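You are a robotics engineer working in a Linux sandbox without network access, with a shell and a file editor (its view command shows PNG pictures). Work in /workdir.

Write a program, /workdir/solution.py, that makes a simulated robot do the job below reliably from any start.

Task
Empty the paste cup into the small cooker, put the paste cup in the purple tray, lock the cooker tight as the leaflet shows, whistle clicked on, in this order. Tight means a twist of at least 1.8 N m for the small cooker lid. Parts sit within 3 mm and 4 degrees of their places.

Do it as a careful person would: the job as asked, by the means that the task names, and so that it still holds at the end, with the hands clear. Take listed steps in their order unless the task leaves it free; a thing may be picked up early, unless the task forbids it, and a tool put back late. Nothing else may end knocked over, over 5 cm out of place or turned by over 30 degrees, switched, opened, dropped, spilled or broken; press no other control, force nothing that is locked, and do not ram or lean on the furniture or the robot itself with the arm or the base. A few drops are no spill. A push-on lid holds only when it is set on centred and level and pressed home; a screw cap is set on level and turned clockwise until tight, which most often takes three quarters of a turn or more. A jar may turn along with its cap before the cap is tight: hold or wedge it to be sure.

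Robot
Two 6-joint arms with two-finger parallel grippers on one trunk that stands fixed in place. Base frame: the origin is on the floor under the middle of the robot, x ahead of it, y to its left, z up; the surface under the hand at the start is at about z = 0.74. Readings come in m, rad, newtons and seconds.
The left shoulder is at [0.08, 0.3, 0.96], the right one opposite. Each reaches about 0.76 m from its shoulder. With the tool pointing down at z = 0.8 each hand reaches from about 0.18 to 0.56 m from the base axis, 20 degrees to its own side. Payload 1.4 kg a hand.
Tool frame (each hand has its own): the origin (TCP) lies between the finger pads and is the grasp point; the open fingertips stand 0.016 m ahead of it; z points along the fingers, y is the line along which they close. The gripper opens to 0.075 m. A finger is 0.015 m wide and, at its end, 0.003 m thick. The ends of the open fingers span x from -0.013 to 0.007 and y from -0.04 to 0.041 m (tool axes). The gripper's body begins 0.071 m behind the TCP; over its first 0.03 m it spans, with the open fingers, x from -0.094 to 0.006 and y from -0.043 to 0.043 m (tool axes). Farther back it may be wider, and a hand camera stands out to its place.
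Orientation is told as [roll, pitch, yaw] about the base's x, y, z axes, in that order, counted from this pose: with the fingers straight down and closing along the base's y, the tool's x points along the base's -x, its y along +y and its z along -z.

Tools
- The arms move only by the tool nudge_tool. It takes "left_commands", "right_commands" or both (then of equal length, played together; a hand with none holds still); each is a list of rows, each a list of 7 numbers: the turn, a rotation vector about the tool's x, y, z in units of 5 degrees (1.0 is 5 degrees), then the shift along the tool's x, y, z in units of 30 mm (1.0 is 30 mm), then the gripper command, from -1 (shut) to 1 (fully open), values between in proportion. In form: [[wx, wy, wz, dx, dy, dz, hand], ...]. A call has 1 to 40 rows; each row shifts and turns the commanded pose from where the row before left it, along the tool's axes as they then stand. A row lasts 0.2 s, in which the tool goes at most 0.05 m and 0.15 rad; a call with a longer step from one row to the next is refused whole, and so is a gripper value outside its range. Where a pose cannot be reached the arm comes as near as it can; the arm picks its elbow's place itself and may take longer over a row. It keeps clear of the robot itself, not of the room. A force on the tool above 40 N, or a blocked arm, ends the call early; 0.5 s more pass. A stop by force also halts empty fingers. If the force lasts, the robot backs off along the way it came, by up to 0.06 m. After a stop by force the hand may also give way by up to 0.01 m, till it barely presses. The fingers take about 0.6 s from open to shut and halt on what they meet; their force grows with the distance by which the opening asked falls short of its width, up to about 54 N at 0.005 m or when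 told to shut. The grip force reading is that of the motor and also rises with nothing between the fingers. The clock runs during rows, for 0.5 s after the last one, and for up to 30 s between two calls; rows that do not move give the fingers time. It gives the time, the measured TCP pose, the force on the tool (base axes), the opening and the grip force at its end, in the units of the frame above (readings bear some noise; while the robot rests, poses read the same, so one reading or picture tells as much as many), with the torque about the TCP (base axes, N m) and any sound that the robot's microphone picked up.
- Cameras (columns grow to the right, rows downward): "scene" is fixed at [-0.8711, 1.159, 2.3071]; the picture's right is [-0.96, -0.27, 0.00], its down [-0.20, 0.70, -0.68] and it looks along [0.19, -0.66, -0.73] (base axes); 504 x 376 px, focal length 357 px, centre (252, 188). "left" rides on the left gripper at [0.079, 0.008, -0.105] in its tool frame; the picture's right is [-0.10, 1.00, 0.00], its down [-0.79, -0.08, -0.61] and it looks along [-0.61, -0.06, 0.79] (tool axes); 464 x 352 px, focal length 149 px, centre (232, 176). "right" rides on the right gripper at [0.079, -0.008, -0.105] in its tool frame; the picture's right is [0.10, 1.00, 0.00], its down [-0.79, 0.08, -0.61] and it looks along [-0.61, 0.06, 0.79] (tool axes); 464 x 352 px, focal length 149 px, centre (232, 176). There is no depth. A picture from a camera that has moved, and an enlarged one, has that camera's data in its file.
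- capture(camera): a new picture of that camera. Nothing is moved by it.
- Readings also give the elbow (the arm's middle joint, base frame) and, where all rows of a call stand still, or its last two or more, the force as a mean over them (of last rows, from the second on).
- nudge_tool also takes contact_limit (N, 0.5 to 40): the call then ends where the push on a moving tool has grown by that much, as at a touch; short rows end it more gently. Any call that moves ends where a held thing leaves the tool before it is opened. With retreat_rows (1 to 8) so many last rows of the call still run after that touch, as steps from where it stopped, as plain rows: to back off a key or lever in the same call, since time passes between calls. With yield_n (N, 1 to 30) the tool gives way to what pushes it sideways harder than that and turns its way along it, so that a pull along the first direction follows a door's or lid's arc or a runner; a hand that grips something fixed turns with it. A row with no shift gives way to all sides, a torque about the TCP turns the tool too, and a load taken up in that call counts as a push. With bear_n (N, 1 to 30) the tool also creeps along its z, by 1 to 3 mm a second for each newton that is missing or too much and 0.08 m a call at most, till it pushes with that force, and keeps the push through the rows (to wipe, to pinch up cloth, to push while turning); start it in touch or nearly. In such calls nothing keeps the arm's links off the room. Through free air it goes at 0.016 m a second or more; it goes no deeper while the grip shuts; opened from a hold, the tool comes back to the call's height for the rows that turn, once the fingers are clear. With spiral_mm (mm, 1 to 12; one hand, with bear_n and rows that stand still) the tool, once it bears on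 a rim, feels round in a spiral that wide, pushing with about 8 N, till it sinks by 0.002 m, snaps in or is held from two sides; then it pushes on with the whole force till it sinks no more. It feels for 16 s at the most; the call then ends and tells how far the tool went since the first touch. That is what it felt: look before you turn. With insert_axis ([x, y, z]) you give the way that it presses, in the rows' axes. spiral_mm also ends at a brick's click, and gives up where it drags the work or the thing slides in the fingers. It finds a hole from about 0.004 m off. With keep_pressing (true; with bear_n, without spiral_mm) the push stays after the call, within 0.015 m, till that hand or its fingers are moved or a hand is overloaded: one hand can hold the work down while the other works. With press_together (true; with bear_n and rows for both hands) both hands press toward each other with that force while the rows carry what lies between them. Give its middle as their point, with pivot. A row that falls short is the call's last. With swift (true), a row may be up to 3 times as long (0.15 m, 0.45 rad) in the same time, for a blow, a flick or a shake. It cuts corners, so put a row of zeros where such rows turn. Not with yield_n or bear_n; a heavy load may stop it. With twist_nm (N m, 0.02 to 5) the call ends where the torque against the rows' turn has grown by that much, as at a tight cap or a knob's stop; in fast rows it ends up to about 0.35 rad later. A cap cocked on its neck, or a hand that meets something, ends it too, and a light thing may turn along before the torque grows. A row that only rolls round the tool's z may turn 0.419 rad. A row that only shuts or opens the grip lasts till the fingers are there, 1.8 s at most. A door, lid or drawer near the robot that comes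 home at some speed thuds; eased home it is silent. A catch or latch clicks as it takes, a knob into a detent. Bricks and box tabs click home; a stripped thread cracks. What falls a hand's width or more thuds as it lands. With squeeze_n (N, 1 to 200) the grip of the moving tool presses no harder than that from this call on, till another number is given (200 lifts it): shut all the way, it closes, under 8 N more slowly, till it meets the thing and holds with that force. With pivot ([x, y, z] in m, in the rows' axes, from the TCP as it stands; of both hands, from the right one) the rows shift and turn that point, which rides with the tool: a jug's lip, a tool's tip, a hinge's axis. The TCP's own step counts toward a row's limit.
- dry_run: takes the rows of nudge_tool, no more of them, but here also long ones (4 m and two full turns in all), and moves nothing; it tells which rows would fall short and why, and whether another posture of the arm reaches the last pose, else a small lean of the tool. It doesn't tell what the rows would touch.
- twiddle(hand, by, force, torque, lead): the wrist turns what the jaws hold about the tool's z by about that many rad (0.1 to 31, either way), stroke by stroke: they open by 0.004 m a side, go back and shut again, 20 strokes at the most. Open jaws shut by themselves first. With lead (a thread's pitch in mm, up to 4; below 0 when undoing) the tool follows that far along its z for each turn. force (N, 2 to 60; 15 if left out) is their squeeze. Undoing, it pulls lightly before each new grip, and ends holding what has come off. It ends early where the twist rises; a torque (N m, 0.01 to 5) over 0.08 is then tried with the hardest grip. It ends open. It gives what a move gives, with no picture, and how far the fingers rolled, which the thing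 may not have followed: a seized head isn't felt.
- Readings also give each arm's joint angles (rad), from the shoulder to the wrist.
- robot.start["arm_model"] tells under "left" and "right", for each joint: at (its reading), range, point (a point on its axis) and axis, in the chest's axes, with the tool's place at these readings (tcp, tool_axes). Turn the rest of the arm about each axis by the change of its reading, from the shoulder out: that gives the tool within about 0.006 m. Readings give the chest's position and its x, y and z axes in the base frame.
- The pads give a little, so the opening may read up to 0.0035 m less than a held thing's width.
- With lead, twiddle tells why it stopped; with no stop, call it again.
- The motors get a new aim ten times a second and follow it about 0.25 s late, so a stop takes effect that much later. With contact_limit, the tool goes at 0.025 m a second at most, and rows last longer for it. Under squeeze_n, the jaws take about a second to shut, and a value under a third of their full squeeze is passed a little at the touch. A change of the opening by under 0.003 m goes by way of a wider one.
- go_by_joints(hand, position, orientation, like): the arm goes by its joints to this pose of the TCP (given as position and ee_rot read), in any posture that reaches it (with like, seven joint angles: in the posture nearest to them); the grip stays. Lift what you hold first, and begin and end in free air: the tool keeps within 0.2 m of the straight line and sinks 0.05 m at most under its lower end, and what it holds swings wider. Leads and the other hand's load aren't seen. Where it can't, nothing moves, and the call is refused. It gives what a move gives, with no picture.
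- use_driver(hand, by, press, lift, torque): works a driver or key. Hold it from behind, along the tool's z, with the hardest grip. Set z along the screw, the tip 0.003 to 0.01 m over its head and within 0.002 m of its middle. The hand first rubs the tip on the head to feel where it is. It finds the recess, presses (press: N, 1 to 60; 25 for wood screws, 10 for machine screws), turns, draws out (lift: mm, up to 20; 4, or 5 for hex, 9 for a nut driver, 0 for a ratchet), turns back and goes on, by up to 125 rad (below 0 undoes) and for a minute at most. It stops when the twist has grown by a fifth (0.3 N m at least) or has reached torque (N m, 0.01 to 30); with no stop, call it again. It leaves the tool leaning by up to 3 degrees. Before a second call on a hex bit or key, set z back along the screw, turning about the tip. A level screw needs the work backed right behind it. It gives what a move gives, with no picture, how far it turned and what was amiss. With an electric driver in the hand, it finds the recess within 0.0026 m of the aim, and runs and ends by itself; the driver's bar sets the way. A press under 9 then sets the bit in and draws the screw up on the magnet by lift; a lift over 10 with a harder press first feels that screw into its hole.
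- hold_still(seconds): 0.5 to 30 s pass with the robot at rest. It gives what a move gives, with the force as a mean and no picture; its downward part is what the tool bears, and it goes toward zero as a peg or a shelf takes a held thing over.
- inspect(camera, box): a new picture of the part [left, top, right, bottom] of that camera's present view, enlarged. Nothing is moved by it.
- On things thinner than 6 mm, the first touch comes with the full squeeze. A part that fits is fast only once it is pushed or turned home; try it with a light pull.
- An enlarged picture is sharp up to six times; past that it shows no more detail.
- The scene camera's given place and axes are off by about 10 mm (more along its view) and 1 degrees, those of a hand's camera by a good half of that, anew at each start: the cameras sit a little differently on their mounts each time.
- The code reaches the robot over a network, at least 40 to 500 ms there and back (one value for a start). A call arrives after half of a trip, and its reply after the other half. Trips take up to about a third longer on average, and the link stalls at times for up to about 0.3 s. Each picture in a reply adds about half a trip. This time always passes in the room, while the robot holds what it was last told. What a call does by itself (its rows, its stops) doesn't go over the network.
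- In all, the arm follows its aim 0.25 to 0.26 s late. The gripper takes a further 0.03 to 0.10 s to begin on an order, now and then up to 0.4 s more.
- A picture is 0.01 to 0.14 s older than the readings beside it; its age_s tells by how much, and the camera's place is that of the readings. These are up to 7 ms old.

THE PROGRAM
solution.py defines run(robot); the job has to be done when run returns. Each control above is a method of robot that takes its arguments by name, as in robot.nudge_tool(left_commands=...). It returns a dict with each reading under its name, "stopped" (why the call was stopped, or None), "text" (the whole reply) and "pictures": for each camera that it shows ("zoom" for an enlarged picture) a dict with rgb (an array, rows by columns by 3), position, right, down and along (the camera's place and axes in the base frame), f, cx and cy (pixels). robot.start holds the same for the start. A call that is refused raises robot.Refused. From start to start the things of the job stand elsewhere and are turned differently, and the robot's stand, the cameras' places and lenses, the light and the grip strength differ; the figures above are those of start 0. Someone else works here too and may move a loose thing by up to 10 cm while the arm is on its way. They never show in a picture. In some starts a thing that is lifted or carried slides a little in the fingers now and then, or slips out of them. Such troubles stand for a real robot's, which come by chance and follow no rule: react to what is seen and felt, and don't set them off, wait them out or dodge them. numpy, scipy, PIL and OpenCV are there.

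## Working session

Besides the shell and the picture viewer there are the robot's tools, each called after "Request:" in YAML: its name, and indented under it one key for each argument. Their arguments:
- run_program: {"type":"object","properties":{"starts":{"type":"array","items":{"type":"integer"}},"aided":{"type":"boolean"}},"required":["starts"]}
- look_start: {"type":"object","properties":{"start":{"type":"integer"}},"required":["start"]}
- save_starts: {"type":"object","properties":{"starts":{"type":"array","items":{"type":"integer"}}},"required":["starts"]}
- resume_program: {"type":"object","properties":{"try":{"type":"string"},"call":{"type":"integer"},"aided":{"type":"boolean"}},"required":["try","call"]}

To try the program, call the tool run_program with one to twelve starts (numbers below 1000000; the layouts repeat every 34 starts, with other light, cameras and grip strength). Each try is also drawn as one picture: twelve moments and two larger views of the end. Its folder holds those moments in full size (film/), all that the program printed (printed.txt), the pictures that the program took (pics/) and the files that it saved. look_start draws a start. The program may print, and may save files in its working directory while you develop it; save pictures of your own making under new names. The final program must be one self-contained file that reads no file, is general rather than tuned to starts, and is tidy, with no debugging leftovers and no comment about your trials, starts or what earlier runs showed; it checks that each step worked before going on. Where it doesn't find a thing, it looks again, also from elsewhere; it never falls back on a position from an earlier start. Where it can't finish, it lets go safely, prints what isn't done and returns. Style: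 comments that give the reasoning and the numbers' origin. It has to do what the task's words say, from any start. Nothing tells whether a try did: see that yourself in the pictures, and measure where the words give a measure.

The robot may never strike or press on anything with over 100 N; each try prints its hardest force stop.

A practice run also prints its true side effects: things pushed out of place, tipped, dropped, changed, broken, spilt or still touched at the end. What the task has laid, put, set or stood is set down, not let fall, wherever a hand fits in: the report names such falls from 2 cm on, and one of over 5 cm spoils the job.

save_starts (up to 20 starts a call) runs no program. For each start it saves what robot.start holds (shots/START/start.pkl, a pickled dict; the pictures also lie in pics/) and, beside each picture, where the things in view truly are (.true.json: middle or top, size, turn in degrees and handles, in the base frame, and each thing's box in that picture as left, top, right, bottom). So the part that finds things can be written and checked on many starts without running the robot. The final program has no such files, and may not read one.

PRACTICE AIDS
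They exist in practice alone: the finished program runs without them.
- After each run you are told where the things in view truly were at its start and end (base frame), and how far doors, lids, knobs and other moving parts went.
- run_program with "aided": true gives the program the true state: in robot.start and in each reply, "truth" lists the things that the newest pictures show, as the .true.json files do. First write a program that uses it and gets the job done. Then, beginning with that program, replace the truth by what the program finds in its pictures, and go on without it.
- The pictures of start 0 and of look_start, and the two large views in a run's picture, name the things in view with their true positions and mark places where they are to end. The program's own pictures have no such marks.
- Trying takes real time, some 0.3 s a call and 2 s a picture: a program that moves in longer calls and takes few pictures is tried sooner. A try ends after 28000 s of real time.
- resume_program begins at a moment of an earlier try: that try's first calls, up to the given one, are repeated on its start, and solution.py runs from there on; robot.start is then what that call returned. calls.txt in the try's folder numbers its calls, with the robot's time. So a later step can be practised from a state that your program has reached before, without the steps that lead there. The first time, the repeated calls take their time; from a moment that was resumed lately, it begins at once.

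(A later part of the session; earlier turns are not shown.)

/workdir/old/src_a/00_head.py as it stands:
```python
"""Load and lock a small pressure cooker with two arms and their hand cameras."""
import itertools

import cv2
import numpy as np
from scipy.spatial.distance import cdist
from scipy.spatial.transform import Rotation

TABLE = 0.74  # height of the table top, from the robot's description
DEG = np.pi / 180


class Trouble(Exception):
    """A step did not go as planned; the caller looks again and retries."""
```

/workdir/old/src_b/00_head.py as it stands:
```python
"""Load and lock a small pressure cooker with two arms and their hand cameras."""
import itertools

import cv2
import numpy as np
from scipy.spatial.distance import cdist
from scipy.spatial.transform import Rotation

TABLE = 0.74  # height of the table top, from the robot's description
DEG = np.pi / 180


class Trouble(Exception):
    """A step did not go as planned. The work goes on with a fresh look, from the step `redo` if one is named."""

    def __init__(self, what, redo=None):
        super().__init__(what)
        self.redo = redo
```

```bash
cd /workdir; cat src/00_head.py src/20_arm.py
```

```text
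"""Load and lock a small pressure cooker with two arms and their hand cameras."""
import contextlib
import itertools

import cv2
import numpy as np
from scipy.linalg import null_space
from scipy.spatial.distance import cdist
from scipy.spatial.transform import Rotation

TABLE = 0.74  # height of the table top, from the robot's description
DEG = np.pi / 180


class Trouble(Exception):
    """A step did not go as planned. The work goes on with a fresh look, from the step `redo` if one is named."""

    def __init__(self, what, redo=None):
        super().__init__(what)
        self.redo = redo


class NoWay(Trouble):
    """An arm has found no free way, or was halted short of the robot itself."""
# ---------------------------------------------------------------------- arms

JOINTS = [0, 1, 3, 4, 5, 6]  # of the seven reported joints, the third is fixed
OPEN = 0.075
# How far a joint rests behind its command after a move (friction over stiffness, and play), and its stiffness
# in N m per rad. Both come from the joints' step responses; the lag is refined while the arm works.
LAG = np.array([0.6, 1.15, 0.9, 0.9, 0.75, 0.6]) * DEG
STIFFNESS = np.array([80.0, 80.0, 80.0, 10.0, 10.0, 10.0])
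PLAY = np.array([0.19, 0.07, 0.04, 0.04, 0.15, 0.0]) * DEG  # by this a link trails its motor, as the cameras measure
SCATTER = 0.7 * DEG  # sticking and slipping never changes the lag by more than this
SHOULDER = np.eye(6)[1]  # a positive turn of it lowers the hand


class Arm:
    """Kinematics and command state of one arm.

    Joint angles are base, shoulder, elbow, wrist pitch, wrist yaw and roll. They are always the true
    ones: the motors' readings less their play, plus `offset`. The cameras calibrate that offset, the pose
    of the arm's `foot`, and the `mount` of its camera.
    """

    def __init__(self, start, name):
        self.name = name
        self.side = 1 if name == "left" else -1
        model, chest = start["arm_model"][name], np.array(start["chest position"])
        point, axis = np.array(model["point"])[JOINTS] + chest, np.array(model["axis"])[JOINTS]
        tool = shift(*(chest + model["tcp"]))
        tool[:3, :3] = Rotation.from_matrix(np.transpose(model["tool_axes"])).as_matrix()
        wrist = point[5] + axis[5] * ((point[4] - point[5]) @ axis[5])  # where the last two axes cross
        self.base = np.r_[point[0, :2], point[1, 2]]
        self.foot = shift(*self.base)
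        self.links = length(np.diff([self.base, *point[1:4], wrist], axis=0))
        self.wrist_to_tool = (origin(tool) - wrist) @ tool[:3, :3]
        self.offset, self.play = np.zeros(6), np.zeros(6)
        # The model's readings and ranges, carried over to the angles used here.
        self.q = self.solve(tool)
        self.sign = np.sign((self.screws()[:3].T * axis).sum(1))
        self.zero = self.q - self.sign * np.array(model["at"])[JOINTS]
        self.limits = np.sort(self.zero + self.sign * np.array(model["range"])[JOINTS].T, axis=0)
        self.limits[0, 2] = 15 * DEG  # a straighter elbow has no reach left to correct with
        self.reading = self.sensed(start)
        self.read(start)
        self.command = self.q.copy()
        self.opening = OPEN
        self.lag, self.bias = LAG.copy(), np.zeros(6)  # the bias is the lead that the arm's own weight takes
        self.force, self.point = np.zeros(3), np.zeros(3)  # what the tool is to exert, and where on it (tool axes)
        self.travel = np.zeros(6)  # of each joint, since the last picture
        self.snags = []  # postures in which it was halted by something unforeseen, or by the robot's own guard
        # The camera's nominal mount, from the robot's description.
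        along = np.array([-0.610, -0.060 * self.side, 0.790])
        right = np.array([-0.060 * self.side, 0.610, 0.0])
        self.mount = shift(0.0792, 0.0079 * self.side, -0.1048)
        self.mount[:3, :3] = np.transpose([v / length(v) for v in (right, np.cross(along, right), along)])

    def sensed(self, reply):
        """The motors' angles, from the reported tool pose, which has finer digits than the joint readings."""
        pose = shift(*reply[self.name + "_position"] - self.base)
        pose[:3, :3] = Rotation.from_euler("xyz", reply[self.name + "_ee_rot"]).as_matrix()
        return self.solve(self.foot @ pose @ DOWN)

    def read(self, reply):
        before, self.reading = self.reading, self.sensed(reply)
        self.play = np.clip(self.play + self.reading - before, -PLAY, PLAY)
        self.q = self.reading - self.play + self.offset
        self.width = reply[self.name + "_width"]
        self.wrench = np.r_[reply[self.name + "_wrist_torque"],
                            reply.get(self.name + "_mean force", reply[self.name + "_contact_force"])]

    def chain(self, q):
        """The tool pose, and the places of base, shoulder, elbow, wrist pitch joint and wrist centre."""
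        base, shoulder, elbow, pitch, yaw, roll = np.moveaxis(q, -1, 0)
        slope = vectors(0, shoulder, shoulder + elbow, shoulder + elbow + pitch + np.pi / 2)
        out, drop = (np.cumsum(np.insert(self.links * f(slope), 0, 0, axis=-1), -1) for f in (np.cos, np.sin))
        points = vectors(out * np.cos(base)[..., None], out * np.sin(base)[..., None], -drop)
        tool = turn(2, base) @ turn(1, shoulder + elbow + pitch) @ turn(0, yaw) @ DOWN @ turn(2, roll)
        tool[..., :3, 3] = points[..., 4, :] + tool[..., :3, :3] @ self.wrist_to_tool
        return self.foot @ tool, place(self.foot, points)

    def tool(self, q=None):
        return self.chain(self.q if q is None else q)[0]

    def camera(self):
        return self.tool() @ self.mount

    def solve(self, tool):
        """Joint angles for tool poses, elbow up. A pose out of reach gives a straight elbow."""
        tool = invert(self.foot) @ tool
        x, y, z = np.moveaxis(origin(tool) - tool[..., :3, :3] @ self.wrist_to_tool, -1, 0)
        base = np.arctan2(y, x)
        seen = turn(2, -base) @ tool
        slope, yaw = np.arctan2(-seen[..., 0, 2], -seen[..., 2, 2]), np.arcsin(np.clip(seen[..., 1, 2], -1, 1))
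        roll = heading(DOWN @ turn(0, -yaw) @ turn(1, -slope) @ seen)
        first, upper, fore, last = self.links
        out, drop = np.hypot(x, y) - first + last * np.sin(slope), -z - last * np.cos(slope)
        elbow = np.arccos(np.clip((out**2 + drop**2 - upper**2 - fore**2) / (2 * upper * fore), -1, 1))
        shoulder = np.arctan2(drop, out) - np.arctan2(fore * np.sin(elbow), upper + fore * np.cos(elbow))
        return vectors(base, shoulder, elbow, slope - shoulder - elbow, yaw, roll)

    def slack(self, q):
        """The angle by which a posture stays inside the joint ranges; negative if it does not."""
        q = q - self.offset
        return np.minimum(q - self.limits[0], self.limits[1] - q).min(-1)

    def screws(self, q=None):
        q = self.q if q is None else q
        tool, points = self.chain(q)
        link = self.foot @ turn(2, q[0]) @ turn(1, q[1:4].sum())
        axes = np.array([self.foot[:3, 2], link[:3, 1], link[:3, 1], link[:3, 1], link[:3, 0], tool[:3, 2]])
        return screws(axes, points[[0, 1, 2, 3, 4, 4]])

    def jacobian(self, q, point):
        """The velocity of a point on the tool (tool axes) for each joint."""
        twist, at = self.screws(q), place(self.tool(q), np.array([point]))[0]
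        return twist[3:] + np.cross(twist[:3].T, at).T

    def deflection(self, q, force, point):
        """How far the command must lead the joints for a point on the tool to exert a force."""
        return force @ self.jacobian(q, point) / STIFFNESS

    def sag(self, q):
        return self.deflection(q, self.force, self.point)

    def lead(self):
        """How far the command leads each joint, beyond what its weight and the tool's force take."""
        return self.command - (self.q - self.offset) - self.sag(self.q) - self.bias

    def aim(self, q, lead=0.0):
        """The command for a posture. With no lead, friction holds the joints equally well both ways."""
        return np.clip(q - self.offset + self.sag(q) + self.bias + lead, *self.limits)

    def commands(self, path):
        """Commands that make the soft, sticky joints follow a path, and how each joint is driven at its end.

        A joint only moves once its command leads it by the friction lag, so the lead swings over to that
        lag as soon as the path asks for about 0.15 degrees in a new direction.
        """
        last, lead, commands, driven = self.q, self.lead(), [], np.zeros(6)
        for q in path:
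            change, last = q - last, q
            lead = lead + 14 * change
            driven = np.where(abs(change) < 1e-9, driven, np.sign(lead) * (abs(lead) >= self.lag))
            lead = np.clip(lead, -self.lag, self.lag)
            commands.append(self.aim(q, lead))
        return np.array(commands), driven

    def learn(self, driven):
        """After a move through free air, each driven joint shows its lag. What is no mere scatter counts in full."""
        surprise = (self.lead() - driven * self.lag) * abs(driven)
        scatter = np.clip(surprise, -SCATTER, SCATTER)
        self.bias = self.bias + surprise - 0.7 * scatter
        self.lag = np.clip(self.lag + 0.1 * scatter * driven, 0.6 * LAG, 1.6 * LAG)


def paced(arm, path, pace):
    """Resample a joint path into rows that start and end gently; pace 1 is about 0.2 m a second."""
    tools = arm.tool(path)
    steps = difference(tools[:-1], tools[1:])
    cost = np.max([length(steps[:, :3]) / 0.13, length(steps[:, 3:]) / 0.04,
                   abs(np.diff(path, axis=0)).max(1) / 0.16], axis=0) + 1e-9
    way = np.r_[0, np.cumsum(cost)]
    count = int(way[-1] / pace) + 3
    speed = np.minimum(np.minimum(np.arange(count) + 1, count - np.arange(count)), 3)
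    marks = np.cumsum(speed) / speed.sum() * way[-1]
    return np.transpose([np.interp(marks, way, joint) for joint in path.T])


class Motors:
    """Sends joint commands to the robot as rows and keeps the arms' readings up to date."""

    def __init__(self, robot):
        self.robot = robot
        self.arms = [Arm(robot.start, name) for name in ("left", "right")]
        self.heard = ""

    def take(self, reply):
        for arm in self.arms:
            before = arm.q
            arm.read(reply)
            arm.travel += abs(arm.q - before)
        self.heard += " ".join(line for line in reply["text"].splitlines() if "heard" in line)

    def send(self, commands, rest=1):
        """Play {arm: joint commands} together, then rest for some rows."""
        count = max(map(len, commands.values())) + rest
        poses = {}
        for arm, goals in commands.items():
            goals = np.vstack([arm.command, *goals])
            poses[arm] = arm.tool(goals[np.minimum(np.arange(count + 1), len(goals) - 1)])
            arm.command = goals[-1]
        steps = {arm: difference(pose[:-1], pose[1:]) for arm, pose in poses.items()}
        # A row may turn 0.15 rad and go 0.05 m; longer ones are cut into equal parts.
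        parts = np.max([np.maximum(length(s[:, :3]) / 0.145, length(s[:, 3:]) / 0.048) for s in steps.values()], 0)
        rows = {arm: [] for arm in steps}
        for arm, (index, n) in itertools.product(steps, enumerate(parts.astype(int) + 1)):
            spin, way = steps[arm][index, :3] / n, steps[arm][index, 3:] / n
            for part in range(n):
                along = Rotation.from_rotvec(-spin * part).apply(way)
                rows[arm].append(np.r_[spin / (5 * DEG), along / 0.03, 2 * arm.opening / OPEN - 1].tolist())
        for first in range(0, len(rows[arm]), 40):
            reply = self.robot.nudge_tool(**{a.name + "_commands": r[first:first + 40] for a, r in rows.items()})
            self.take(reply)
            self.check(reply, commands)

    def check(self, reply, arms):
        """An arm that would meet the robot falls short without a stop. Either way its command is taken back."""
        notes = {line.split()[0]: line for line in reply["text"].splitlines() if "would meet" in line}
        for arm in arms:
            if reply["stopped"] or arm.name in notes:
                arm.command = arm.reading.copy()
            if "body" in notes.get(arm.name, ""):
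                arm.snags.append(arm.q)
        if reply["stopped"]:
            raise Trouble(reply["stopped"])
        if notes:
            raise NoWay("an arm came too close to the robot")

    def follow(self, paths, pace=1.0, touch=False):
        """Move along {arm: joint path}. With `touch` the arm may end in contact, which teaches nothing."""
        plans = {arm: arm.commands(paced(arm, np.vstack([arm.q, path]), pace)) for arm, path in paths.items()}
        self.send({arm: plan[0] for arm, plan in plans.items()})
        if not touch:
            for arm, (_, driven) in plans.items():
                arm.learn(driven)

    def adjust(self, arm, change):
        """Move joints by tiny angles: each must first take up its friction lag in that direction."""
        way, lead = np.sign(change), arm.lead()
        lead = np.where(way == 0, lead, way * np.maximum(0.9 * arm.lag, way * lead))
        self.send({arm: [arm.aim(arm.q + change, lead)]})
        arm.learn(way)

    def sink(self, arm, point, depth):
        """Lower a point of the tool at 2 cm a second with the shoulder alone.

        Whatever friction does, the point then stays on one known arc. Each millimetre that it is
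        stopped short presses with about 0.4 N.
        """
        angles = np.linspace(0, -depth / arm.jacobian(arm.q, point)[2, 1], int(abs(depth) / 0.004) + 2)
        self.send({arm: [arm.aim(arm.q + angle * SHOULDER, arm.lag * SHOULDER) for angle in angles]})

    def exert(self, arm, force, point):
        """Change the force that a point of the tool exerts, in a few even steps."""
        before = arm.sag(arm.q)
        arm.force, arm.point = force, point
        goal = np.clip(arm.command + arm.sag(arm.q) - before, *arm.limits)
        self.send({arm: np.linspace(arm.command, goal, 5)[1:]})

    def jaws(self, arm, opening):
        """Set the opening while the arm rests without pushing."""
        arm.opening = opening
        try:
            self.send({arm: [arm.aim(arm.q)]}, rest=3)
        except Trouble:  # the jolt of letting go of something fixed can halt the fingers
            self.send({arm: [arm.aim(arm.q)]}, rest=3)
```

```bash
cd /workdir; cat src/50_plan.py
```

```text
# ------------------------------------------------------------------ planning

ROOM = 0.010  # least clearance at the work, about twice the calibrated error of the hand
TRANSIT = 0.025  # least clearance on the way, where the soft arm strays more
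SHY = 0.04  # more between the arms, since the robot's own guard halts them up to 6 cm apart
SLACK = 3.5 * DEG  # kept from the joints' limits, for friction lag and later corrections
RISE = np.array([0, 0.025, 0.06])  # every grasp and every place is entered from above, through these heights
ALL_ROUND = np.arange(0, 360, 10) * DEG
SHELF = [Block((-0.3, 0.168), (-0.42, 0.42), 0, 0.87), Drum(0.06, 0, 2)]  # the robot's own shelf and mast

PUSH_POINT = np.array([-0.006, 0, 0.015])  # the shut fingertips' corner that meets a handle's side
PUSH_HEIGHT = {1: 0.076, -1: LID_SEAT + 0.017}  # low on the pot's handle and on the lid's, as pushing fingers ride up
TWIST = 2.6  # N m; the 1.8 that are asked, and a margin for the joints' friction in the reading
LOCK_STEP = 3 * DEG  # 1 cm at the handles' ends, over which the soft arms gain about 5 N
LOCK_TURN = 36.5 * DEG  # from setting the lid on to its stop, where the handles are in line


class Hold:
    """How a thing is held.

    `tools` are tool poses in its frame, each with a merit. The jaws come with `opening` and stop at
    `width`. `allowed` is the error that the grasp bears, in mm: along the hand, along the jaws, and upward.
    """

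    def __init__(self, tools, merit, opening, width, allowed, yaws=ALL_ROUND):
        self.tools = turn(2, yaws) @ tools[:, None]  # a round thing may be held from any side
        self.merit, self.opening, self.width = np.asarray(merit, float), opening, width
        self.allowed, self.yaws = allowed, yaws


class Goal:
    """Poses at which a thing may be set down, each with a merit, relative to the thing that is to bear it.

    A close fit has an `entry`: the height above the seat at which the thing must be centred.
    """

    def __init__(self, support, poses, merit=0.0, entry=None):
        self.support, self.poses, self.merit, self.entry = support, poses, merit + np.zeros(len(poses)), entry

    def frame(self):
        return np.eye(4) if self.support is None else self.support.world()


def make_holds(world):
    """The hand leans outward, since that adds reach and brings the work into its camera's view.

    Tilts are in degrees. The cup's and the whistle's odd ones are for picking them up when they have fallen over.
    """
    cup, rim, lid, knob = (np.array(tilts) for tilts in (
        (25, 35, 45, 55, -40, -52, -70, -90, 90, 110, 130), (38, 38, 26, 26, 46, 46), (20, 32, 8, -6, 20, 32, 8, 41),
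        (40, 28, 48, -42, -55, -72, -90, 65, 78, 92, 108, 122, 136)))
    # The gasket is pinched across its section, the fingertips' lower corner level with its underside.
    corner = 0.016 * np.cos(rim * DEG) + 0.006 * np.sin(rim * DEG)
    by_the_ends = shift(z=0.0155) @ turn(0, np.array([90, -90]) * DEG)
    sides, backward = np.array([1, -1] * 3), np.repeat([0, 1], 4)
    return {
        world.cup: Hold(hand(0, 0, 0.047, 0, cup * DEG), -1.5 * (abs(cup - 40) > 20), OPEN, 0.0535, (2, 3, 4)),
        world.gasket: Hold(hand(GASKET_RADIUS, -0.004 * sides, corner, sides * np.pi / 2, rim * DEG),
                           -abs(rim - 38) / 50, 0.03, 0.0068, (5, 2, 1.2)),
        # The lid is heavy, so it is held where the handle joins it.
        world.lid: Hold(hand(0.105, 0, 0.031 + 0.002 * (lid > 40), np.pi * (1 - backward), lid * DEG),
                        -abs(lid - 20) / 80 - 0.15 * backward, 0.07, 0.0386, (3, 2, 2), yaws=np.zeros(1)),
        world.whistle: Hold(np.vstack([hand(0, 0, np.where(knob > 60, 0.009, 0.02), 0, knob * DEG), by_the_ends]),
                            np.r_[-np.minimum(abs(knob - 40) / 50, 1), -1, -1], 0.048, 0.0272, (1.2, 2.5, 2.5))}


def backed(tools, distance):
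    """Tool poses drawn back upward, yet square to the jaws, so that these stay astride what lies between them."""
    jaws = tools[..., :3, 1]
    return shift(*np.moveaxis(np.asarray(distance)[..., None] * unit(UP - jaws * jaws[..., 2:]), -1, 0)) @ tools


def gap(solid, frame, parts):
    """The least distance from a solid or thing at a frame to each group of balls."""
    return (solid.distance(place(invert(frame), parts[..., :3])) - parts[..., 3]).min(-1)


def gap_between(parts, others):
    apart = cdist(parts.reshape(-1, 4)[:, :3], others[:, :3]) - others[:, 3]
    return (apart.min(1).reshape(parts.shape[:-1]) - parts[..., 3]).min(-1)


class Planner:
    """Chooses among sampled poses by reach and by clearance from all that is known to be there."""

    def __init__(self, world):
        self.world, self.arms, self.holds = world, world.arms, make_holds(world)

    def other(self, arm):
        return self.arms[arm is self.arms[0]]

    def bulk(self, arm, q):
        """An arm and what it holds, as balls."""
        parts, thing = arm_parts(arm, q, arm.width), self.world.held(arm)
        if thing:
            parts.append(balls(place(arm.tool(q) @ thing.pose, thing.skin), 0.004))
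        return np.concatenate(parts, -2)

    def clearance(self, arm, q, width, carried=None, grip=None, touch=(), others=None):
        """The room around an arm in each posture. Fingers and a carried thing may meet the things in `touch`."""
        parts = arm_parts(arm, q, width)
        if grip is not None:
            parts.insert(0, balls(place(arm.tool(q) @ grip, carried.skin), 0.0))
        fine, coarse = np.concatenate(parts[:-6], -2), np.concatenate(parts[-6:], -2)
        whole = np.concatenate(parts[:-3], -2)
        # Fingers go where they are sent more exactly than the wrist does, so they need less room.
        room = np.minimum(fine[..., 2].min(-1) + 0.022, (coarse[..., 2] - coarse[..., 3]).min(-1) - TRAY_FLOOR) - TABLE
        room = np.min([room, *(gap(solid, np.eye(4), whole) for solid in SHELF),
                       gap(Drum(0.075, 0, 1.1), shift(*arm.base[:2]), whole),
                       *(0.1 * length(q - snag) for snag in arm.snags)], axis=0)
        for thing in self.world.things:
            if thing.pose is not None and thing is not carried and thing.holder() is None:
                room = np.minimum(room, gap(thing, thing.world(), coarse))
                if thing not in touch and (thing.parent or thing) not in touch:
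                    room = np.minimum(room, gap(thing, thing.world(), fine) + 0.005)
        if others is not None:
            room = np.minimum(room, gap_between(np.concatenate(parts, -2), others) - SHY)
        return room

    def rate(self, arm, tools, width, carried=None, grip=None, touch=(), others=None, need=ROOM):
        """Scores of up to 2 for moves, whose poses run along the first axis; minus infinity if impossible."""
        q = arm.solve(tools)
        slack, score = arm.slack(q).min(0), np.full(q.shape[1:-1], -np.inf)
        # The jaws may slant by 27 degrees, but a leaning lid has to be taken as its handle lies.
        good = (slack > SLACK) & ((abs(tools[0, ..., 2, 1]) < 0.45) | (carried is self.world.lid))
        if good.any():
            grip = None if grip is None else np.broadcast_to(grip, tools.shape)[:, good]
            room = self.clearance(arm, q[:, good], width, carried, grip, touch, others).min(0)
            score[good] = np.where(room > need, np.minimum(room / 0.022, 1), -np.inf)
            # Away from the joints' limits, with a straight wrist and with level jaws is best.
            score[good] += np.minimum(slack[good] / (15 * DEG), 1) - 0.15 * abs(q[0, good, 4])
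            score[good] -= 4 * abs(tools[0, good, 2, 1])
        return score

    def access(self, arm, thing, goal, tools=None):
        """For each of a goal's poses and each kind of hold: the best score, and its tool pose in the thing's frame."""
        hold = self.holds[thing]
        tools = hold.tools if tools is None else tools
        moves = shift(z=RISE[:, None, None, None]) @ goal.frame() @ goal.poses[:, None, None] @ tools
        score = self.rate(arm, moves, hold.opening, thing, invert(tools), touch=(goal.support,))
        return score.max(-1) + goal.merit[:, None], tools[np.arange(len(tools)), score.argmax(-1)]

    def grasps(self, arm, thing, need):
        """For each kind of hold: the best score for a thing where it is, and that tool pose in its frame."""
        hold = self.holds[thing]
        moves = backed(thing.world() @ hold.tools, RISE[:, None, None])
        score = self.rate(arm, moves, hold.opening, thing, touch=(thing, thing.parent), need=need)
        return score.max(-1), hold.tools[np.arange(len(score)), score.argmax(-1)]

    def transfer(self, thing, *make_goals):
        """The best arm, and its tool pose in a thing's frame, to take the thing to the first goal that allows it.

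        What has fallen or been moved may lie in a tight spot. Then less room has to do, down to a brush of a finger.
        """
        hold = self.holds[thing]
        for need, make_goal in itertools.product((ROOM, ROOM / 2, 0), make_goals):
            goal, best = None, (-np.inf,)
            for arm in self.arms:
                score, tools = self.grasps(arm, thing, need)
                for kind in np.flatnonzero(np.isfinite(score)):
                    goal = goal or make_goal()
                    end = self.access(arm, thing, goal, hold.tools[kind][None])[0].max(initial=-np.inf)
                    if thing.full:  # a cup that cannot go straight on to the tray will be set down for the other arm
                        end = self.pour(arm, invert(tools[kind]))[0] + max(0.5 * end, -0.3)
                    if score[kind] + hold.merit[kind] + end > best[0]:
                        best = score[kind] + hold.merit[kind] + end, arm, tools[kind]
            if np.isfinite(best[0]):
                return best[1:]
        raise Trouble("no grasp leads on with the %s" % thing.name)

    def room_at(self, thing, poses):
        """How far a thing would stand from all others at each of some poses; the tray does not count."""
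        skins = balls(place(poses, thing.skin), 0.0)
        return np.min([gap(each, each.world(), skins) for each in self.world.things
                       if each not in (thing, self.world.tray) and each.pose is not None and not each.holder()], axis=0)

    def free_places(self, thing):
        """Places on the table with room for a thing, the nearer the better."""
        world, count = self.world, 300 if thing.turns else 40
        x, y, yaw = world.random.uniform([*world.area[0], 0], [*world.area[1], 2 * np.pi], (10 * count, 3)).T
        spots = upright(x, y, TABLE, yaw)
        # A tall thing that has swung in the fingers may have to be set down leaning, and then rights itself.
        # The hold of one that had fallen may only allow laying it down, turned another way.
        stances = [np.eye(4)] + [shift(z=0.2 * thing.skin[0, 0]) @ turn(1, 12 * DEG)] * bool(thing.side)
        stances += [thing.stances[0]] * 2 if thing.side and thing.fallen and not thing.full else []
        spots, count = spots @ np.resize(stances, spots.shape), count * len(stances)
        # A place is beside the tray, or for a small thing well inside it.
        outside = (abs(place(invert(world.tray.world()) @ spots, thing.skin)[..., :2]) - TRAY_HALF).max(-1)
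        inside = (outside.max(1) < -0.03) & (thing is world.whistle)
        spots[inside, 2, 3] += TRAY_FLOOR
        spots = spots[(inside | (outside.min(1) > 0.015)) & (self.room_at(thing, spots) > 0.02)][:count]
        return Goal(None, spots, -length(origin(spots) - origin(thing.world())) - 2 * lean(spots))

    def stopover(self, thing, goal):
        """Free places to set a thing down for a new grasp, from which some hold leads on to the goal."""
        places = self.free_places(thing)
        merit = np.full(len(places.poses), -np.inf)
        for arm in self.arms:
            onward = self.access(arm, thing, goal)[0].max(0, initial=-np.inf) + self.holds[thing].merit
            good = np.isfinite(onward)
            if good.any():
                here = self.access(arm, thing, places, self.holds[thing].tools[good])[0]
                merit = np.maximum(merit, (here + onward[good]).max(1))
        return Goal(None, places.poses[np.isfinite(merit)], merit[np.isfinite(merit)])

    def tray_places(self):
        """Places for the cup, the better the more room they leave at the things that are handled later."""
        world, (x, y) = self.world, TRAY_HALF - 0.047
        poses = shift(np.linspace(-x, x, 4)[:, None], np.linspace(-y, y, 7), TRAY_FLOOR).reshape(-1, 4, 4)
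        spots = world.tray.world() @ poses
        room = self.room_at(world.cup, spots)
        good = (room > 0.012) & (length((origin(spots) - origin(world.gasket.world()))[:, :2]) > GASKET_RADIUS)
        return Goal(world.tray, poses[good], 10 * np.minimum(room[good], 0.06) - 0.6)

    def pour(self, arm, grip):
        """The best way to tip the held cup over the pot: (score, the cup's poses in the pot's frame)."""
        pot, cup = self.world.pot, self.world.cup
        angle = np.arange(0, 141, 10)[:, None, None] * DEG
        # The lip stays 1 cm short of the pot's axis, as the paste leaves it with some speed.
        lip = turn(2, ALL_ROUND[:, None]) @ shift(-0.01) @ turn(1, angle)
        tipped = lip @ shift(-0.028, 0, -0.072) @ turn(2, ALL_ROUND)
        above = pot.world() @ shift(z=0.165) @ tipped @ invert(grip)
        tipped = tipped[:, arm.slack(arm.solve(above[[0, 5, 11]])).min(0) > -5 * DEG]
        if tipped.shape[1] == 0:
            return -np.inf, None
        # It is as low as it can be with cup and hand 15 mm above the plane of the rim.
        body = np.vstack([*hand_parts(self.holds[cup].width), balls(place(grip, cup.skin), 0.0)])
        height = POT_TOP + 0.015 - (place(tipped @ invert(grip), body[:, :3])[..., 2] - body[:, 3]).min(-1)
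        tipped = shift(z=height) @ tipped
        q = arm.solve(pot.world() @ tipped @ invert(grip))
        slack = np.minimum.accumulate(arm.slack(q))
        smooth = abs(np.diff(q, axis=0, prepend=q[:1])).max(-1) < 35 * DEG
        room = self.clearance(arm, q, self.holds[cup].width, cup, grip)
        count = np.logical_and.accumulate((slack > 2.5 * DEG) & smooth & (room > ROOM)).sum(0)
        # The paste runs from 55 degrees on and is out by 110; more tilt clears the last of it.
        score = np.where(count > 11, 0.3 * (count - 12) + np.minimum(slack[11] / (10 * DEG), 1), -np.inf)
        score -= 12 * (height[6:12].max(0) - 0.16)
        best = np.argmax(score)
        return score[best], tipped[:count[best], best]

    def push_poses(self, pot, way, angles, radius, skew, tilt):
        """Tool poses that push, the pot's handle anticlockwise (way 1) or the lid's clockwise (way -1)."""
        tip = turn(2, angles) @ shift(radius, -way * 0.014, PUSH_HEIGHT[way]) @ turn(2, -angles)
        return pot @ tip @ hand(0, 0, 0, way * np.pi / 2 + skew, tilt) @ shift(*-PUSH_POINT)

    def pushers(self, pot):
        """Two arms that can push the handles together, as (arm, way, radius, skew, tilt) each; or None."""
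        # With less than 55 degrees of tilt, the wide root of the fingers would meet the other handle.
        skew, tilt = (v.ravel() * DEG for v in np.meshgrid(np.arange(-40, 41, 10), (58, 64)))
        best = -np.inf, None
        for (holder, pusher), radius in itertools.product((self.arms, self.arms[::-1]), (0.195, 0.175, 0.155)):
            ranked = []
            for arm, way, angles in ((holder, 1, [-9, -9, 3]), (pusher, -1, [38, 38, -5])):
                poses = self.push_poses(pot, way, np.array(angles)[:, None] * DEG, radius, skew, tilt)
                poses[0] = shift(z=0.04) @ poses[0]
                score = self.rate(arm, poses, 0.0, touch=(self.world.pot, self.world.lid))
                score -= abs(skew) + abs(tilt - 58 * DEG)
                force, postures = way * pot[:3, 1] * 1.3 * TWIST / radius, arm.solve(poses[2])
                ranked.append([(score[i], (arm, way, radius, skew[i], tilt[i]), q) for i, q in enumerate(postures)
                               if np.isfinite(score[i]) and arm.slack(q + arm.deflection(q, force, PUSH_POINT)) > 0])
            for a, b in itertools.product(*ranked):
                score = a[0] + b[0] + 20 * (radius - 0.195)
                if score > best[0] and gap_between(np.vstack(arm_parts(holder, a[2], 0.0)[2:]),
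                                                   np.vstack(arm_parts(pusher, b[2], 0.0))) > 0.008:
                    best = score, [a[1], b[1]]
        return best[1]

    def aside(self, arm):
        """A posture on the arm's own side: high up if the hand is empty, else so low that a fall does no harm."""
        thing = self.world.held(arm)
        if thing is None:
            return arm.solve(hand(0.3, 0.48 * arm.side, 1.08, 35 * DEG * arm.side, 20 * DEG))
        x, z, yaw = (v.ravel() for v in np.meshgrid((0.32, 0.4, 0.48), (0.81, 0.86, 0.92, 0.98), ALL_ROUND))
        stance = np.eye(4) if thing.full else attitude(thing.world())
        tools = upright(x, 0.52 * arm.side, z, yaw) @ stance @ invert(thing.pose)
        score = self.rate(arm, tools[None], arm.width, thing, thing.pose, need=TRANSIT)
        return arm.solve(tools[np.argmax(score - 5 * z)])

    def line(self, arm, goal):
        """Joint angles for a straight move of the tool."""
        step = difference(arm.tool(), goal)
        parts = np.linspace(0, 1, int(max(length(step[3:]) / 0.004, length(step[:3]) / 0.03)) + 2)[1:]
        path = arm.solve(arm.tool() @ small_move(parts[:, None] * step))
        if arm.slack(path[-1]) < -0.5 * DEG or abs(np.diff([arm.q, *path], axis=0)).max() > 15 * DEG:
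            raise Trouble("a straight move is out of reach")
        return path

    def route(self, arm, goal, detours=True):
        """A free joint path to a posture: direct if possible, else by random points, mostly higher up; or None."""
        carried, random = self.world.held(arm), self.world.random
        grip, others = carried and carried.pose, self.bulk(self.other(arm), self.other(arm).q)

        def room(q):
            return self.clearance(arm, q, max(arm.width, arm.opening), carried, grip, others=others)

        def spare(q):
            """Room beyond what is needed. Near its ends a path needs little more than they have themselves."""
            away = length(origin(arm.tool(q)) - origin(arm.tool(ends))[:, None])
            return room(q) - np.minimum(TRANSIT, (own[:, None] - 0.002 + 0.15 * away).min(0))

        def leg(a, b):
            path = np.linspace(a, b, int(abs(b - a) @ [25, 25, 20, 10, 10, 4]) + 2)
            if carried and carried.full:  # it has to stay upright
                poses = arm.tool(path) @ grip
                path = arm.solve(upright(*origin(poses).T, heading(poses)) @ invert(grip))
                if arm.slack(path).min() < DEG or abs(np.diff(path, axis=0)).max() > 25 * DEG:
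                    return None
            return path if (spare(path) > 0).all() else None

        ends = np.array([arm.q, goal])
        own = room(ends)
        if own[1] < 0.3 * ROOM or arm.slack(goal) < 0:
            return None
        direct = leg(*ends)
        if direct is not None or not detours:
            return direct
        # Ways grow from both ends until a point is reached from both. The later rounds feel out of tight spots.
        trees = [[end[None]] for end in ends]
        for rank, scatter in enumerate((0.2, 0.5) + (0.08, 0.2, 0.4) * 3):
            if rank < 2:
                middles = arm.q + random.uniform(-0.1, 1.1, (400, 1)) * (goal - arm.q) - 0.25 * SHOULDER
            else:
                middles = random.choice([way[-1] for way in min(trees, key=len)], 120)
            points = middles + scatter * random.normal(size=middles.shape)
            points = points[arm.slack(points) > SLACK]
            points = points[spare(points) > 0.01 * (rank < 2)]
            for point in points[np.argsort(length(points[:, None] - ends).sum(1))][:40]:
                reached = []
                for tree in trees:
                    nearest_way = min(tree, key=lambda way: length(way[-1] - point))
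                    for way in tree[:1] + [nearest_way] * (nearest_way is not tree[0]):
                        step = leg(way[-1], point)
                        if step is not None:
                            reached.append(np.vstack([way, step]))
                            tree.append(reached[-1])
                            break
                if len(reached) == 2:
                    return np.vstack([reached[0], reached[1][::-1]])
        return None

    def viewpoints(self, arm, points, distance, slant, others=None):
        """A few unlike postures from which a camera sees some points, best first, clear of the balls `others`.

        `distance` and `slant` (from the vertical) are those that the line of sight should have.
        """
        middle = (points.min(0) + points.max(0)) / 2
        bearing = np.arctan2(*(middle - arm.base)[1::-1])
        yaws, tilts = bearing + np.arange(-100, 101, 20) * DEG, np.arange(-5, 56, 10) * DEG
        yaw, tilt, far, aside = (v.ravel() for v in np.meshgrid(yaws, tilts, (0.8, 1, 1.25, 1.55), (-0.5, 0, 0.5)))
        # The part of the picture that the fingers leave free is centred 8 degrees off the tool's z.
        sight = vectors(-0.14, aside, 1)
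        sight *= (far * distance / length(sight))[:, None]
        tools = hand(*middle, yaw, tilt) @ shift(*-(origin(arm.mount) + sight).T)
        score = self.rate(arm, tools[None], arm.width, others=others, need=TRANSIT)
        good = np.isfinite(score)
        if not good.any():
            return []
        eyes, seen = origin(tools[good] @ arm.mount)[:, None], place(invert(tools[good] @ arm.mount), points)
        shown = (abs(seen[..., 0]) < 1.3 * seen[..., 2]) & (abs(seen[..., 1] / seen[..., 2] + 0.62) < 0.5)
        rays = points - eyes
        for *centre, radius in () if others is None else others[others[:, 3] > 0.005]:
            along = np.clip(((centre - eyes) * rays).sum(-1) / length(rays)**2, 0, 1)
            shown &= length(eyes + along[..., None] * rays - centre) > radius + 0.008
        line = middle + (eyes - middle) * np.linspace(0.1, 0.7, 13)[:, None]
        for thing in self.world.things:
            if thing.pose is not None and not thing.holder() and gap(thing, thing.world(), balls(points, 0.0)) > 0.001:
                shown &= gap(thing, thing.world(), balls(line, 0.01))[:, None] > 0
        steep = np.arccos((eyes[:, 0, 2] - middle[2]) / (far[good] * distance))
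        score = (0.2 * score - abs(np.log(far)) - 0.3 * abs(aside))[good] + 4 * shown.mean(1) - 5 * (steep - slant)**2
        postures, order = [], np.argsort(-score)
        for q in arm.solve(tools[good][order[score[order] > score.max() - 0.8]]):
            if all(length(q - better) > 0.4 for better in postures):
                postures.append(q)
        return postures[:8]
```

```bash
cd /workdir; cat src/60_hands.py
```

```text
# ------------------------------------------------------------ looking, handling

# Places of the left hand (x, y, z, tilt) from which its camera looks over the table; the right one's are mirrored.
LOOKOUTS = [(0.33, 0.3, 1.08, 20), (0.35, 0.1, 1.05, 18), (0.44, 0.42, 1.0, 12), (0.42, 0.2, 1.02, 12),
            (0.5, 0.15, 0.99, 32), (0.5, 0.45, 0.99, 32), (0.28, 0.45, 1.04, 5), (0.28, 0.1, 1.04, 5)]
HOVER = 0.012  # a thing is lined up this far above its first touch; the hand's height scatters by up to 6 mm
BEYOND = 0.004  # and it is lowered this much too far, so that it surely touches


def lookout(arm, x, y, z, tilt):
    return arm.solve(hand(x, y * arm.side, z, 0, tilt * DEG))


def gauge(tool, ahead, aside, up):
    """Turns a miss into multiples of what is allowed (mm): level along the hand, along its jaws, and upward."""
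    jaws = tool[:3, 1]
    return np.array([np.cross(jaws, [0, 0, 1]) / ahead, jaws / aside, [0, 0, 1 / up]]) * 1000


class Hands:
    """Looks, grasps and set-downs, each checked before the next begins."""

    def __init__(self, robot):
        self.motors = Motors(robot)
        self.world = World(self.motors)
        self.plan = Planner(self.world)
        self.arms = self.motors.arms
        self.first_pictures = []
        self.fall = None  # the point at which to look first for a thing that has left the hand

    def travel(self, arm, *postures):
        """Go to the first of some postures to which the way is direct, or failing that, to which there is any."""
        for detours, q in [(False, q) for q in postures] + [(True, q) for q in postures[:2]]:
            if abs(q - arm.q).max() < 1.5 * DEG:
                return
            path = self.plan.route(arm, q, detours)
            if path is not None:
                return self.motors.follow({arm: path}, 0.65 if self.world.held(arm) else 1.0)
        raise NoWay("no free way was found")

    def straight(self, arm, tool, pace=0.3):
        self.motors.follow({arm: self.plan.line(arm, tool)}, pace)

    def rise(self, arm, height, pace=0.3):
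        """Lift the hand straight up, as far toward a height as the arm can."""
        tools = shift(z=np.linspace(height, 0, 9)) @ arm.tool()
        self.straight(arm, tools[np.argmax(arm.slack(arm.solve(tools)) > min(DEG, arm.slack(arm.q) - 1e-6))], pace)

    def park(self, arm):
        try:
            self.travel(arm, self.plan.aside(arm))
        except NoWay:  # the arms may be crossed
            for each in (self.plan.other(arm), arm):
                self.travel(each, self.plan.aside(each))

    def make_way(self, arm, *postures):
        """Park the other arm if it is near this one's way through some postures."""
        other = self.plan.other(arm)
        way = np.vstack([np.linspace(a, b, 6)[1:] for a, b in zip((arm.q, *postures), postures)])
        if gap_between(self.plan.bulk(arm, way), self.plan.bulk(other, other.q)).min() < 0.06:
            self.park(other)

    def settle(self, arm, point, goal, allowed):
        """Bring a point of the tool to a place; `allowed` is a gauge for the miss.

        Friction leaves each joint about 0.25 degrees off. The wrist has the shortest lever, so it does
        the fine work, and the shoulder moves only for what the wrist cannot do.
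        """
        for _ in range(4):
            miss = allowed @ (goal - place(arm.tool(), point[None])[0])
            if abs(miss).max() < 1:
                return
            slopes = allowed @ arm.jacobian(arm.q, point)
            for joints in ([3, 4], [1, 3, 4]):
                change = np.zeros(6)
                change[joints] = np.linalg.lstsq(slopes[:, joints], miss, rcond=None)[0]
                if abs(miss - slopes @ change).max() < 0.8:
                    break
            self.motors.adjust(arm, np.clip(change, -2 * DEG, 2 * DEG) * (abs(change) > 0.1 * DEG))

    def see(self, arm, *things):
        """Measure things in one enlarged picture; gives those that were found."""
        picture = self.world.shoot(arm, self.world.frame(arm, things))
        return [thing for thing in things if self.world.find(picture, thing)]

    def scan(self, arm):
        """Measure all the loose things that a camera shows; gives those that were found."""
        world, picture = self.world, self.world.shoot(arm)
        if world.area is None:
            self.first_pictures.append(picture)
            world.place_leaflet(self.first_pictures[-4:])
        # What has been lost may cover other things, so it comes first; what lies on another thing comes last.
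        things = [thing for thing in world.things if thing.edges and not thing.hidden and not thing.holder()]
        things.sort(key=lambda thing: -1 if thing.handled and thing.pose is None else thing.parent is not None)
        return [thing for thing in things if world.find(picture, thing)]

    def overlook(self, points, distance):
        """Bring the nearest empty hand's camera to look down on some points, and give that arm."""
        free = [arm for arm in self.arms if not self.world.held(arm)]
        arm = min(free, key=lambda arm: length(arm.base - points.mean(0)))
        views = self.plan.viewpoints(arm, points, distance, 15 * DEG)
        self.make_way(arm, arm.q, *views[:1])
        self.travel(arm, *views)
        return arm

    def vantages(self):
        """Bring a camera to one place after another, first over and around where a thing fell; yields its arm."""
        if self.fall is not None:
            for middle in [self.fall, *place(upright(*self.fall, self.world.random.uniform(0, 2)), ring(0.1, 0, 3))]:
                with contextlib.suppress(Trouble):
                    yield self.overlook(middle + ring(0.12, 0, 8), 0.28)
        for spot, arm in itertools.product(LOOKOUTS, self.arms[::-1]):
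            if not self.world.held(arm):
                with contextlib.suppress(Trouble):
                    self.make_way(arm, lookout(arm, *spot))
                    self.travel(arm, lookout(arm, *spot))
                    yield arm

    def search(self, needed):
        """Look over the table from one place after another until the needed things have been seen.

        The others may have been moved as well, so up to four looks are spent on them too.
        """
        unseen = {thing for thing in self.world.things
                  if thing.edges and not (thing.holder() or thing.hidden or thing.parent is self.world.lid)}
        for looks, arm in enumerate(self.vantages(), 1):
            unseen -= set(self.scan(arm))
            if not unseen or looks >= 4 and unseen.isdisjoint(needed):
                break
        if not unseen.isdisjoint(needed):
            raise Trouble("not found: " + ", ".join(thing.name for thing in needed if thing in unseen))
        self.fall = None

    def look_at(self, thing):
        """Measure a thing from close above, and give the arm that looked."""
        arm = self.overlook(place(thing.world(), thing.skin), 0.2 + 0.6 * thing.size)
        seen = thing in self.scan(arm)
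        if thing.side and thing.parent is None:  # it takes an enlarged picture to tell how it stands or lies
            seen |= self.world.detect(self.world.shoot(arm, self.world.frame(arm, [thing])), thing)
        elif thing.fallen and thing.parent is None:  # and how it lies on the pot
            seen |= thing in self.see(arm, thing, self.world.pot)
        if not seen:
            raise Trouble("the %s is not where it was" % thing.name)
        return arm

    def gripped(self, arm, thing):
        """The jaws show a thing's width to within the give of the pads, a sixth of it or 2.5 mm."""
        width = self.plan.holds[thing].width
        return abs(arm.width - width) < max(0.0025, width / 6)

    def check_grip(self, arm, thing):
        if arm.width < 0.002:
            raise Trouble("the %s has left the hand" % thing.name)

    def secure(self, arm, thing):
        """Look whether a thing is still held as it was taken. One that has slid by half a pad may fall at any time."""
        self.check_grip(arm, thing)
        seen = thing is self.world.lid or self.see(arm, thing)  # a hand sees its lid at too flat an angle
        return seen and self.gripped(arm, thing) and length(origin(invert(thing.pose)) - thing.taken) < 0.008

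    def unmoved(self, thing, before):
        step = difference(before, thing.world())
        return length(step[3:]) < 0.02 and length(step[:3]) < 10 * DEG

    def grasp_pose(self, thing, tool):
        """A grasp in the base frame, raised if the fingertips would dig into the table or clamp the pot's rim."""
        pose = thing.world() @ tool
        half = self.plan.holds[thing].opening / 2
        tips = place(pose, np.array(list(itertools.product((0.0056, -0.0044), (-half, half), [0.016]))))
        return shift(z=max(0, self.world.floor(origin(pose)) - tips[:, 2].min())) @ pose

    def pick(self, thing, arm, tool):
        """Grasp a thing, the tool at a pose in its frame, and lift it. The hand stays empty if it moves or slides."""
        world, hold, before = self.world, self.plan.holds[thing], thing.world()
        high = arm.solve(backed(before @ tool, [0.11, 0.09, 0.075, RISE[-1], 0.15]))
        room = self.plan.clearance(arm, high, hold.opening)
        high = high[np.argmax((arm.slack(high) > 0.9 * SLACK) & (room > 0.4 * ROOM))]
        self.make_way(arm, high, arm.solve(before @ tool))
        arm.opening = hold.opening
        self.travel(arm, high)
        # From high up the thing shows whole; the second look, close by, leaves little way to err on.
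        for height in (place(before, thing.skin)[:, 2].max() - origin(before @ tool)[2] + 0.03, 0):
            if thing not in (self.scan(arm) if height else self.see(arm, thing)):
                raise Trouble("the %s is not where it was" % thing.name)
            if not self.unmoved(thing, before):
                return self.rise(arm, 0.04 * (not height))
            thing.handled = thing.handled or not height
            self.straight(arm, backed(self.grasp_pose(thing, tool), height))
        pose = self.grasp_pose(thing, tool)
        if length(origin(arm.tool() - pose)) > 0.012:  # friction alone leaves it up to 9 mm off
            arm.snags.append(arm.q)
            raise Trouble("something is in the way of the hand")
        self.settle(arm, np.zeros(3), origin(pose), gauge(pose, *hold.allowed))
        self.motors.jaws(arm, 0.0)
        if not self.gripped(arm, thing):
            raise Trouble("the grasp has missed the %s" % thing.name)
        # Shutting centres the thing between the pads; otherwise it stays as it stood.
        grip = invert(arm.tool()) @ thing.world()
        grip = shift(y=-(grip @ tool)[1, 3]) @ grip
        world.put(thing, arm.tool() @ grip, slip(1.8, 1, firm=0.6), arm)
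        thing.taken = origin(invert(grip))
        self.bear(thing)
        world.loosen((arm, "joints"), 0.2 * abs(arm.sag(arm.q)))  # the links bend a little too, which no motor reads
        self.rise(arm, RISE[-1], 0.25)
        if not self.secure(arm, thing):
            self.free_hands()

    def watch(self, arm, points, postures):
        """Go to the first of some postures, and post the other hand to see some points meanwhile. Gives that arm."""
        self.make_way(arm, *postures)
        self.travel(arm, postures[0])
        other = self.plan.other(arm)
        views = self.plan.viewpoints(other, points, 0.27, 42 * DEG, np.vstack(self.plan.bulk(arm, postures)))
        with contextlib.suppress(NoWay):  # it may see enough from where it is
            self.travel(other, *views)
        return other

    def aim(self, arm, thing, goal):
        """The best of a goal's poses for a thing as it is now held, relative to the goal's support."""
        yaws = turn(2, self.plan.holds[thing].yaws)
        score, tools = self.plan.access(arm, thing, goal, (yaws @ invert(thing.pose))[None])
        if not np.isfinite(score).any():
            return None
        best = score[:, 0].argmax()
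        return goal.poses[best] @ tools[best, 0] @ thing.pose

    def carry(self, thing, make_goal):
        """Carry a held thing high over its goal and see that this is still there. Gives goal, seat and watcher."""
        arm = thing.holder()
        for _ in range(3):
            goal = make_goal()
            seat = self.aim(arm, thing, goal)
            if seat is None:
                raise Trouble("the %s cannot be brought to its place as it is held" % thing.name)
            before = goal.frame() @ seat
            points = place(before, thing.skin)
            if goal.support:
                points = np.vstack([points, place(goal.frame(), goal.support.skin)])
            postures = arm.solve(shift(z=np.array([RISE[-1] - 0.01, 0])) @ before @ invert(thing.pose))
            watcher = self.watch(arm, points, postures)
            if goal.support not in [None, *self.scan(watcher)] and goal.support not in self.scan(arm):
                raise Trouble("the %s is not where it was" % goal.support.name)
            after = goal.frame() @ seat
            free = goal.entry is not None or self.plan.room_at(thing, after[None]) > 0.005
            if free and length(origin(after - before)) < 0.02:
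                return goal, seat, watcher
        raise Trouble("the place for the %s keeps changing" % thing.name)

    def lower(self, thing, goal, seat, watcher):
        """Line a held thing up over its seat by sight, and lower it until it touches."""
        arm, exact, before = thing.holder(), goal.entry is not None, goal.frame() @ seat
        eyes = [watcher] if thing is self.world.lid else [watcher, arm]
        for looks in range(5 if exact else 1):
            self.check_grip(arm, thing)
            if exact and not self.gripped(arm, thing):
                raise Trouble("the %s has slid in the fingers" % thing.name)
            if looks:
                seen = {each for eye in eyes for each in self.see(eye, goal.support, thing)}
                if thing not in seen or length(origin(goal.frame() @ seat - before)) > 0.02:
                    raise Trouble("the %s could not be lined up" % thing.name)
            else:
                for eye in eyes[-1:] if exact else eyes:
                    self.see(eye, thing)
            # The thing hovers on the arc along which the shoulder will lower it.
            point = origin(thing.pose)
            q = arm.solve(shift(z=goal.entry or 0.0) @ goal.frame() @ seat @ invert(thing.pose))
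            arc = arm.jacobian(q, point)[:, 1]
            hover = arm.tool(q + SHOULDER * HOVER / arc[2])
            # It may miss that arc by 0.8 mm, a step of the sticky wrist, and be 7 mm off along it.
            allowed = np.array([[1, 0, -arc[0] / arc[2]], [0, 1, -arc[1] / arc[2]], [0, 0, 0.12]]) / 0.0008
            miss = abs(allowed @ origin(hover @ thing.pose - thing.world())).max()
            askew = length(difference(arm.tool(), hover)[:3]) > 2 * DEG
            if looks and miss < 1.15 + 0.15 * looks and not askew:
                break
            if miss > 6 or askew or not looks:
                self.straight(arm, hover, 0.25)
            if exact:
                self.settle(arm, point, origin(hover @ thing.pose), allowed)
        self.motors.sink(arm, point, origin(thing.world() - goal.frame() @ seat)[2] + BEYOND)

    def bear(self, thing):
        """Take up a held thing's weight with the next move."""
        thing.holder().force, thing.holder().point = thing.weight * UP, place(thing.pose, thing.centre)[0]

    def press(self, thing, force):
        """Hand a held thing's weight over to its seat and press it down with some force more."""
        self.motors.exert(thing.holder(), -force * UP, origin(thing.pose))

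    def release(self, thing, support=None, opening=None):
        """Let go of a thing that stands, and draw the hand away upward."""
        world, arm, pose = self.world, thing.holder(), thing.world()
        floor = world.floor(origin(pose))
        if support is None and lean(pose) > 45 * DEG:
            world.put(thing, shift(z=floor - place(pose, thing.skin)[:, 2].min()) @ pose, spread(5, 8, 5, 2))
        elif support is None:
            world.put(thing, upright(*origin(pose)[:2], floor, heading(pose)), spread(0.3, 3, 4, 0.5))
        elif thing is world.lid:
            world.couple(pose, heading(invert(support.world()) @ pose))
        else:
            world.put(thing, pose, spread(2, 2, 2, 2), support)
        arm.force = np.zeros(3)
        self.motors.jaws(arm, opening or self.plan.holds[thing].opening)
        self.rise(arm, RISE[-1], 0.4)

    def set_down(self, thing, make_goal):
        """Set a held thing down on the table or in the tray."""
        self.lower(thing, *self.carry(thing, make_goal))
        self.press(thing, 0.3)
        self.release(thing)

    def free_hands(self, keep=None):
        for thing in self.world.things:
            if thing.holder() and thing is not keep:
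                self.set_down(thing, lambda: self.plan.free_places(thing))

    def fetch(self, thing, make_goal):
        """Get a thing into a hand that can bring it to a goal, setting it down for a new grasp if need be."""
        self.free_hands(keep=thing)
        for _ in range(5):
            arm = thing.holder()
            if arm:
                if self.gripped(arm, thing) and self.aim(arm, thing, make_goal()) is not None:
                    return
                stopover = self.plan.stopover(thing, make_goal())
                self.set_down(thing, lambda: stopover)
                self.look_at(thing)
            self.pick(thing, *self.plan.transfer(thing, make_goal, lambda: self.plan.stopover(thing, make_goal())))
        raise Trouble("the %s could not be fetched" % thing.name)

    def recover(self, needed, again):
        """After a trouble: note what is still held, draw both hands back, and look for the things needed next.

        If there is trouble `again` in the same step, the grasp may be to blame, so what is held is put down.
        """
        for arm in self.arms:
            thing = self.world.held(arm)
            if thing and arm.width > 0.002:
                self.bear(thing)
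            else:
                arm.force = np.zeros(3)
                if thing:  # there is no telling how far it has rolled, and a flat thing may stick up beside the hand
                    thing.lost = thing.world()
                    self.fall = np.r_[origin(thing.lost)[:2], TABLE + POT_TOP * (not thing.side)]
                    thing.pose = thing.parent = thing = None
                    self.rise(arm, 0.08)
                elif arm.opening == 0 and arm.width > 0.002:
                    self.motors.jaws(arm, min(arm.width + 0.02, OPEN))
            if self.plan.clearance(arm, arm.q, arm.width, thing, thing and thing.pose) < TRANSIT:
                self.rise(arm, 0.06)
        for arm in sorted(self.arms, key=lambda arm: self.world.held(arm) is not None):
            self.park(arm)
            if not self.world.held(arm) and arm.opening < OPEN:  # shut fingers hide the middle of the picture
                self.motors.jaws(arm, OPEN)
        self.search(needed)
        if again:
            self.free_hands()
        for thing in needed:
            if thing.handled and thing.parent is None:
                self.look_at(thing)
```

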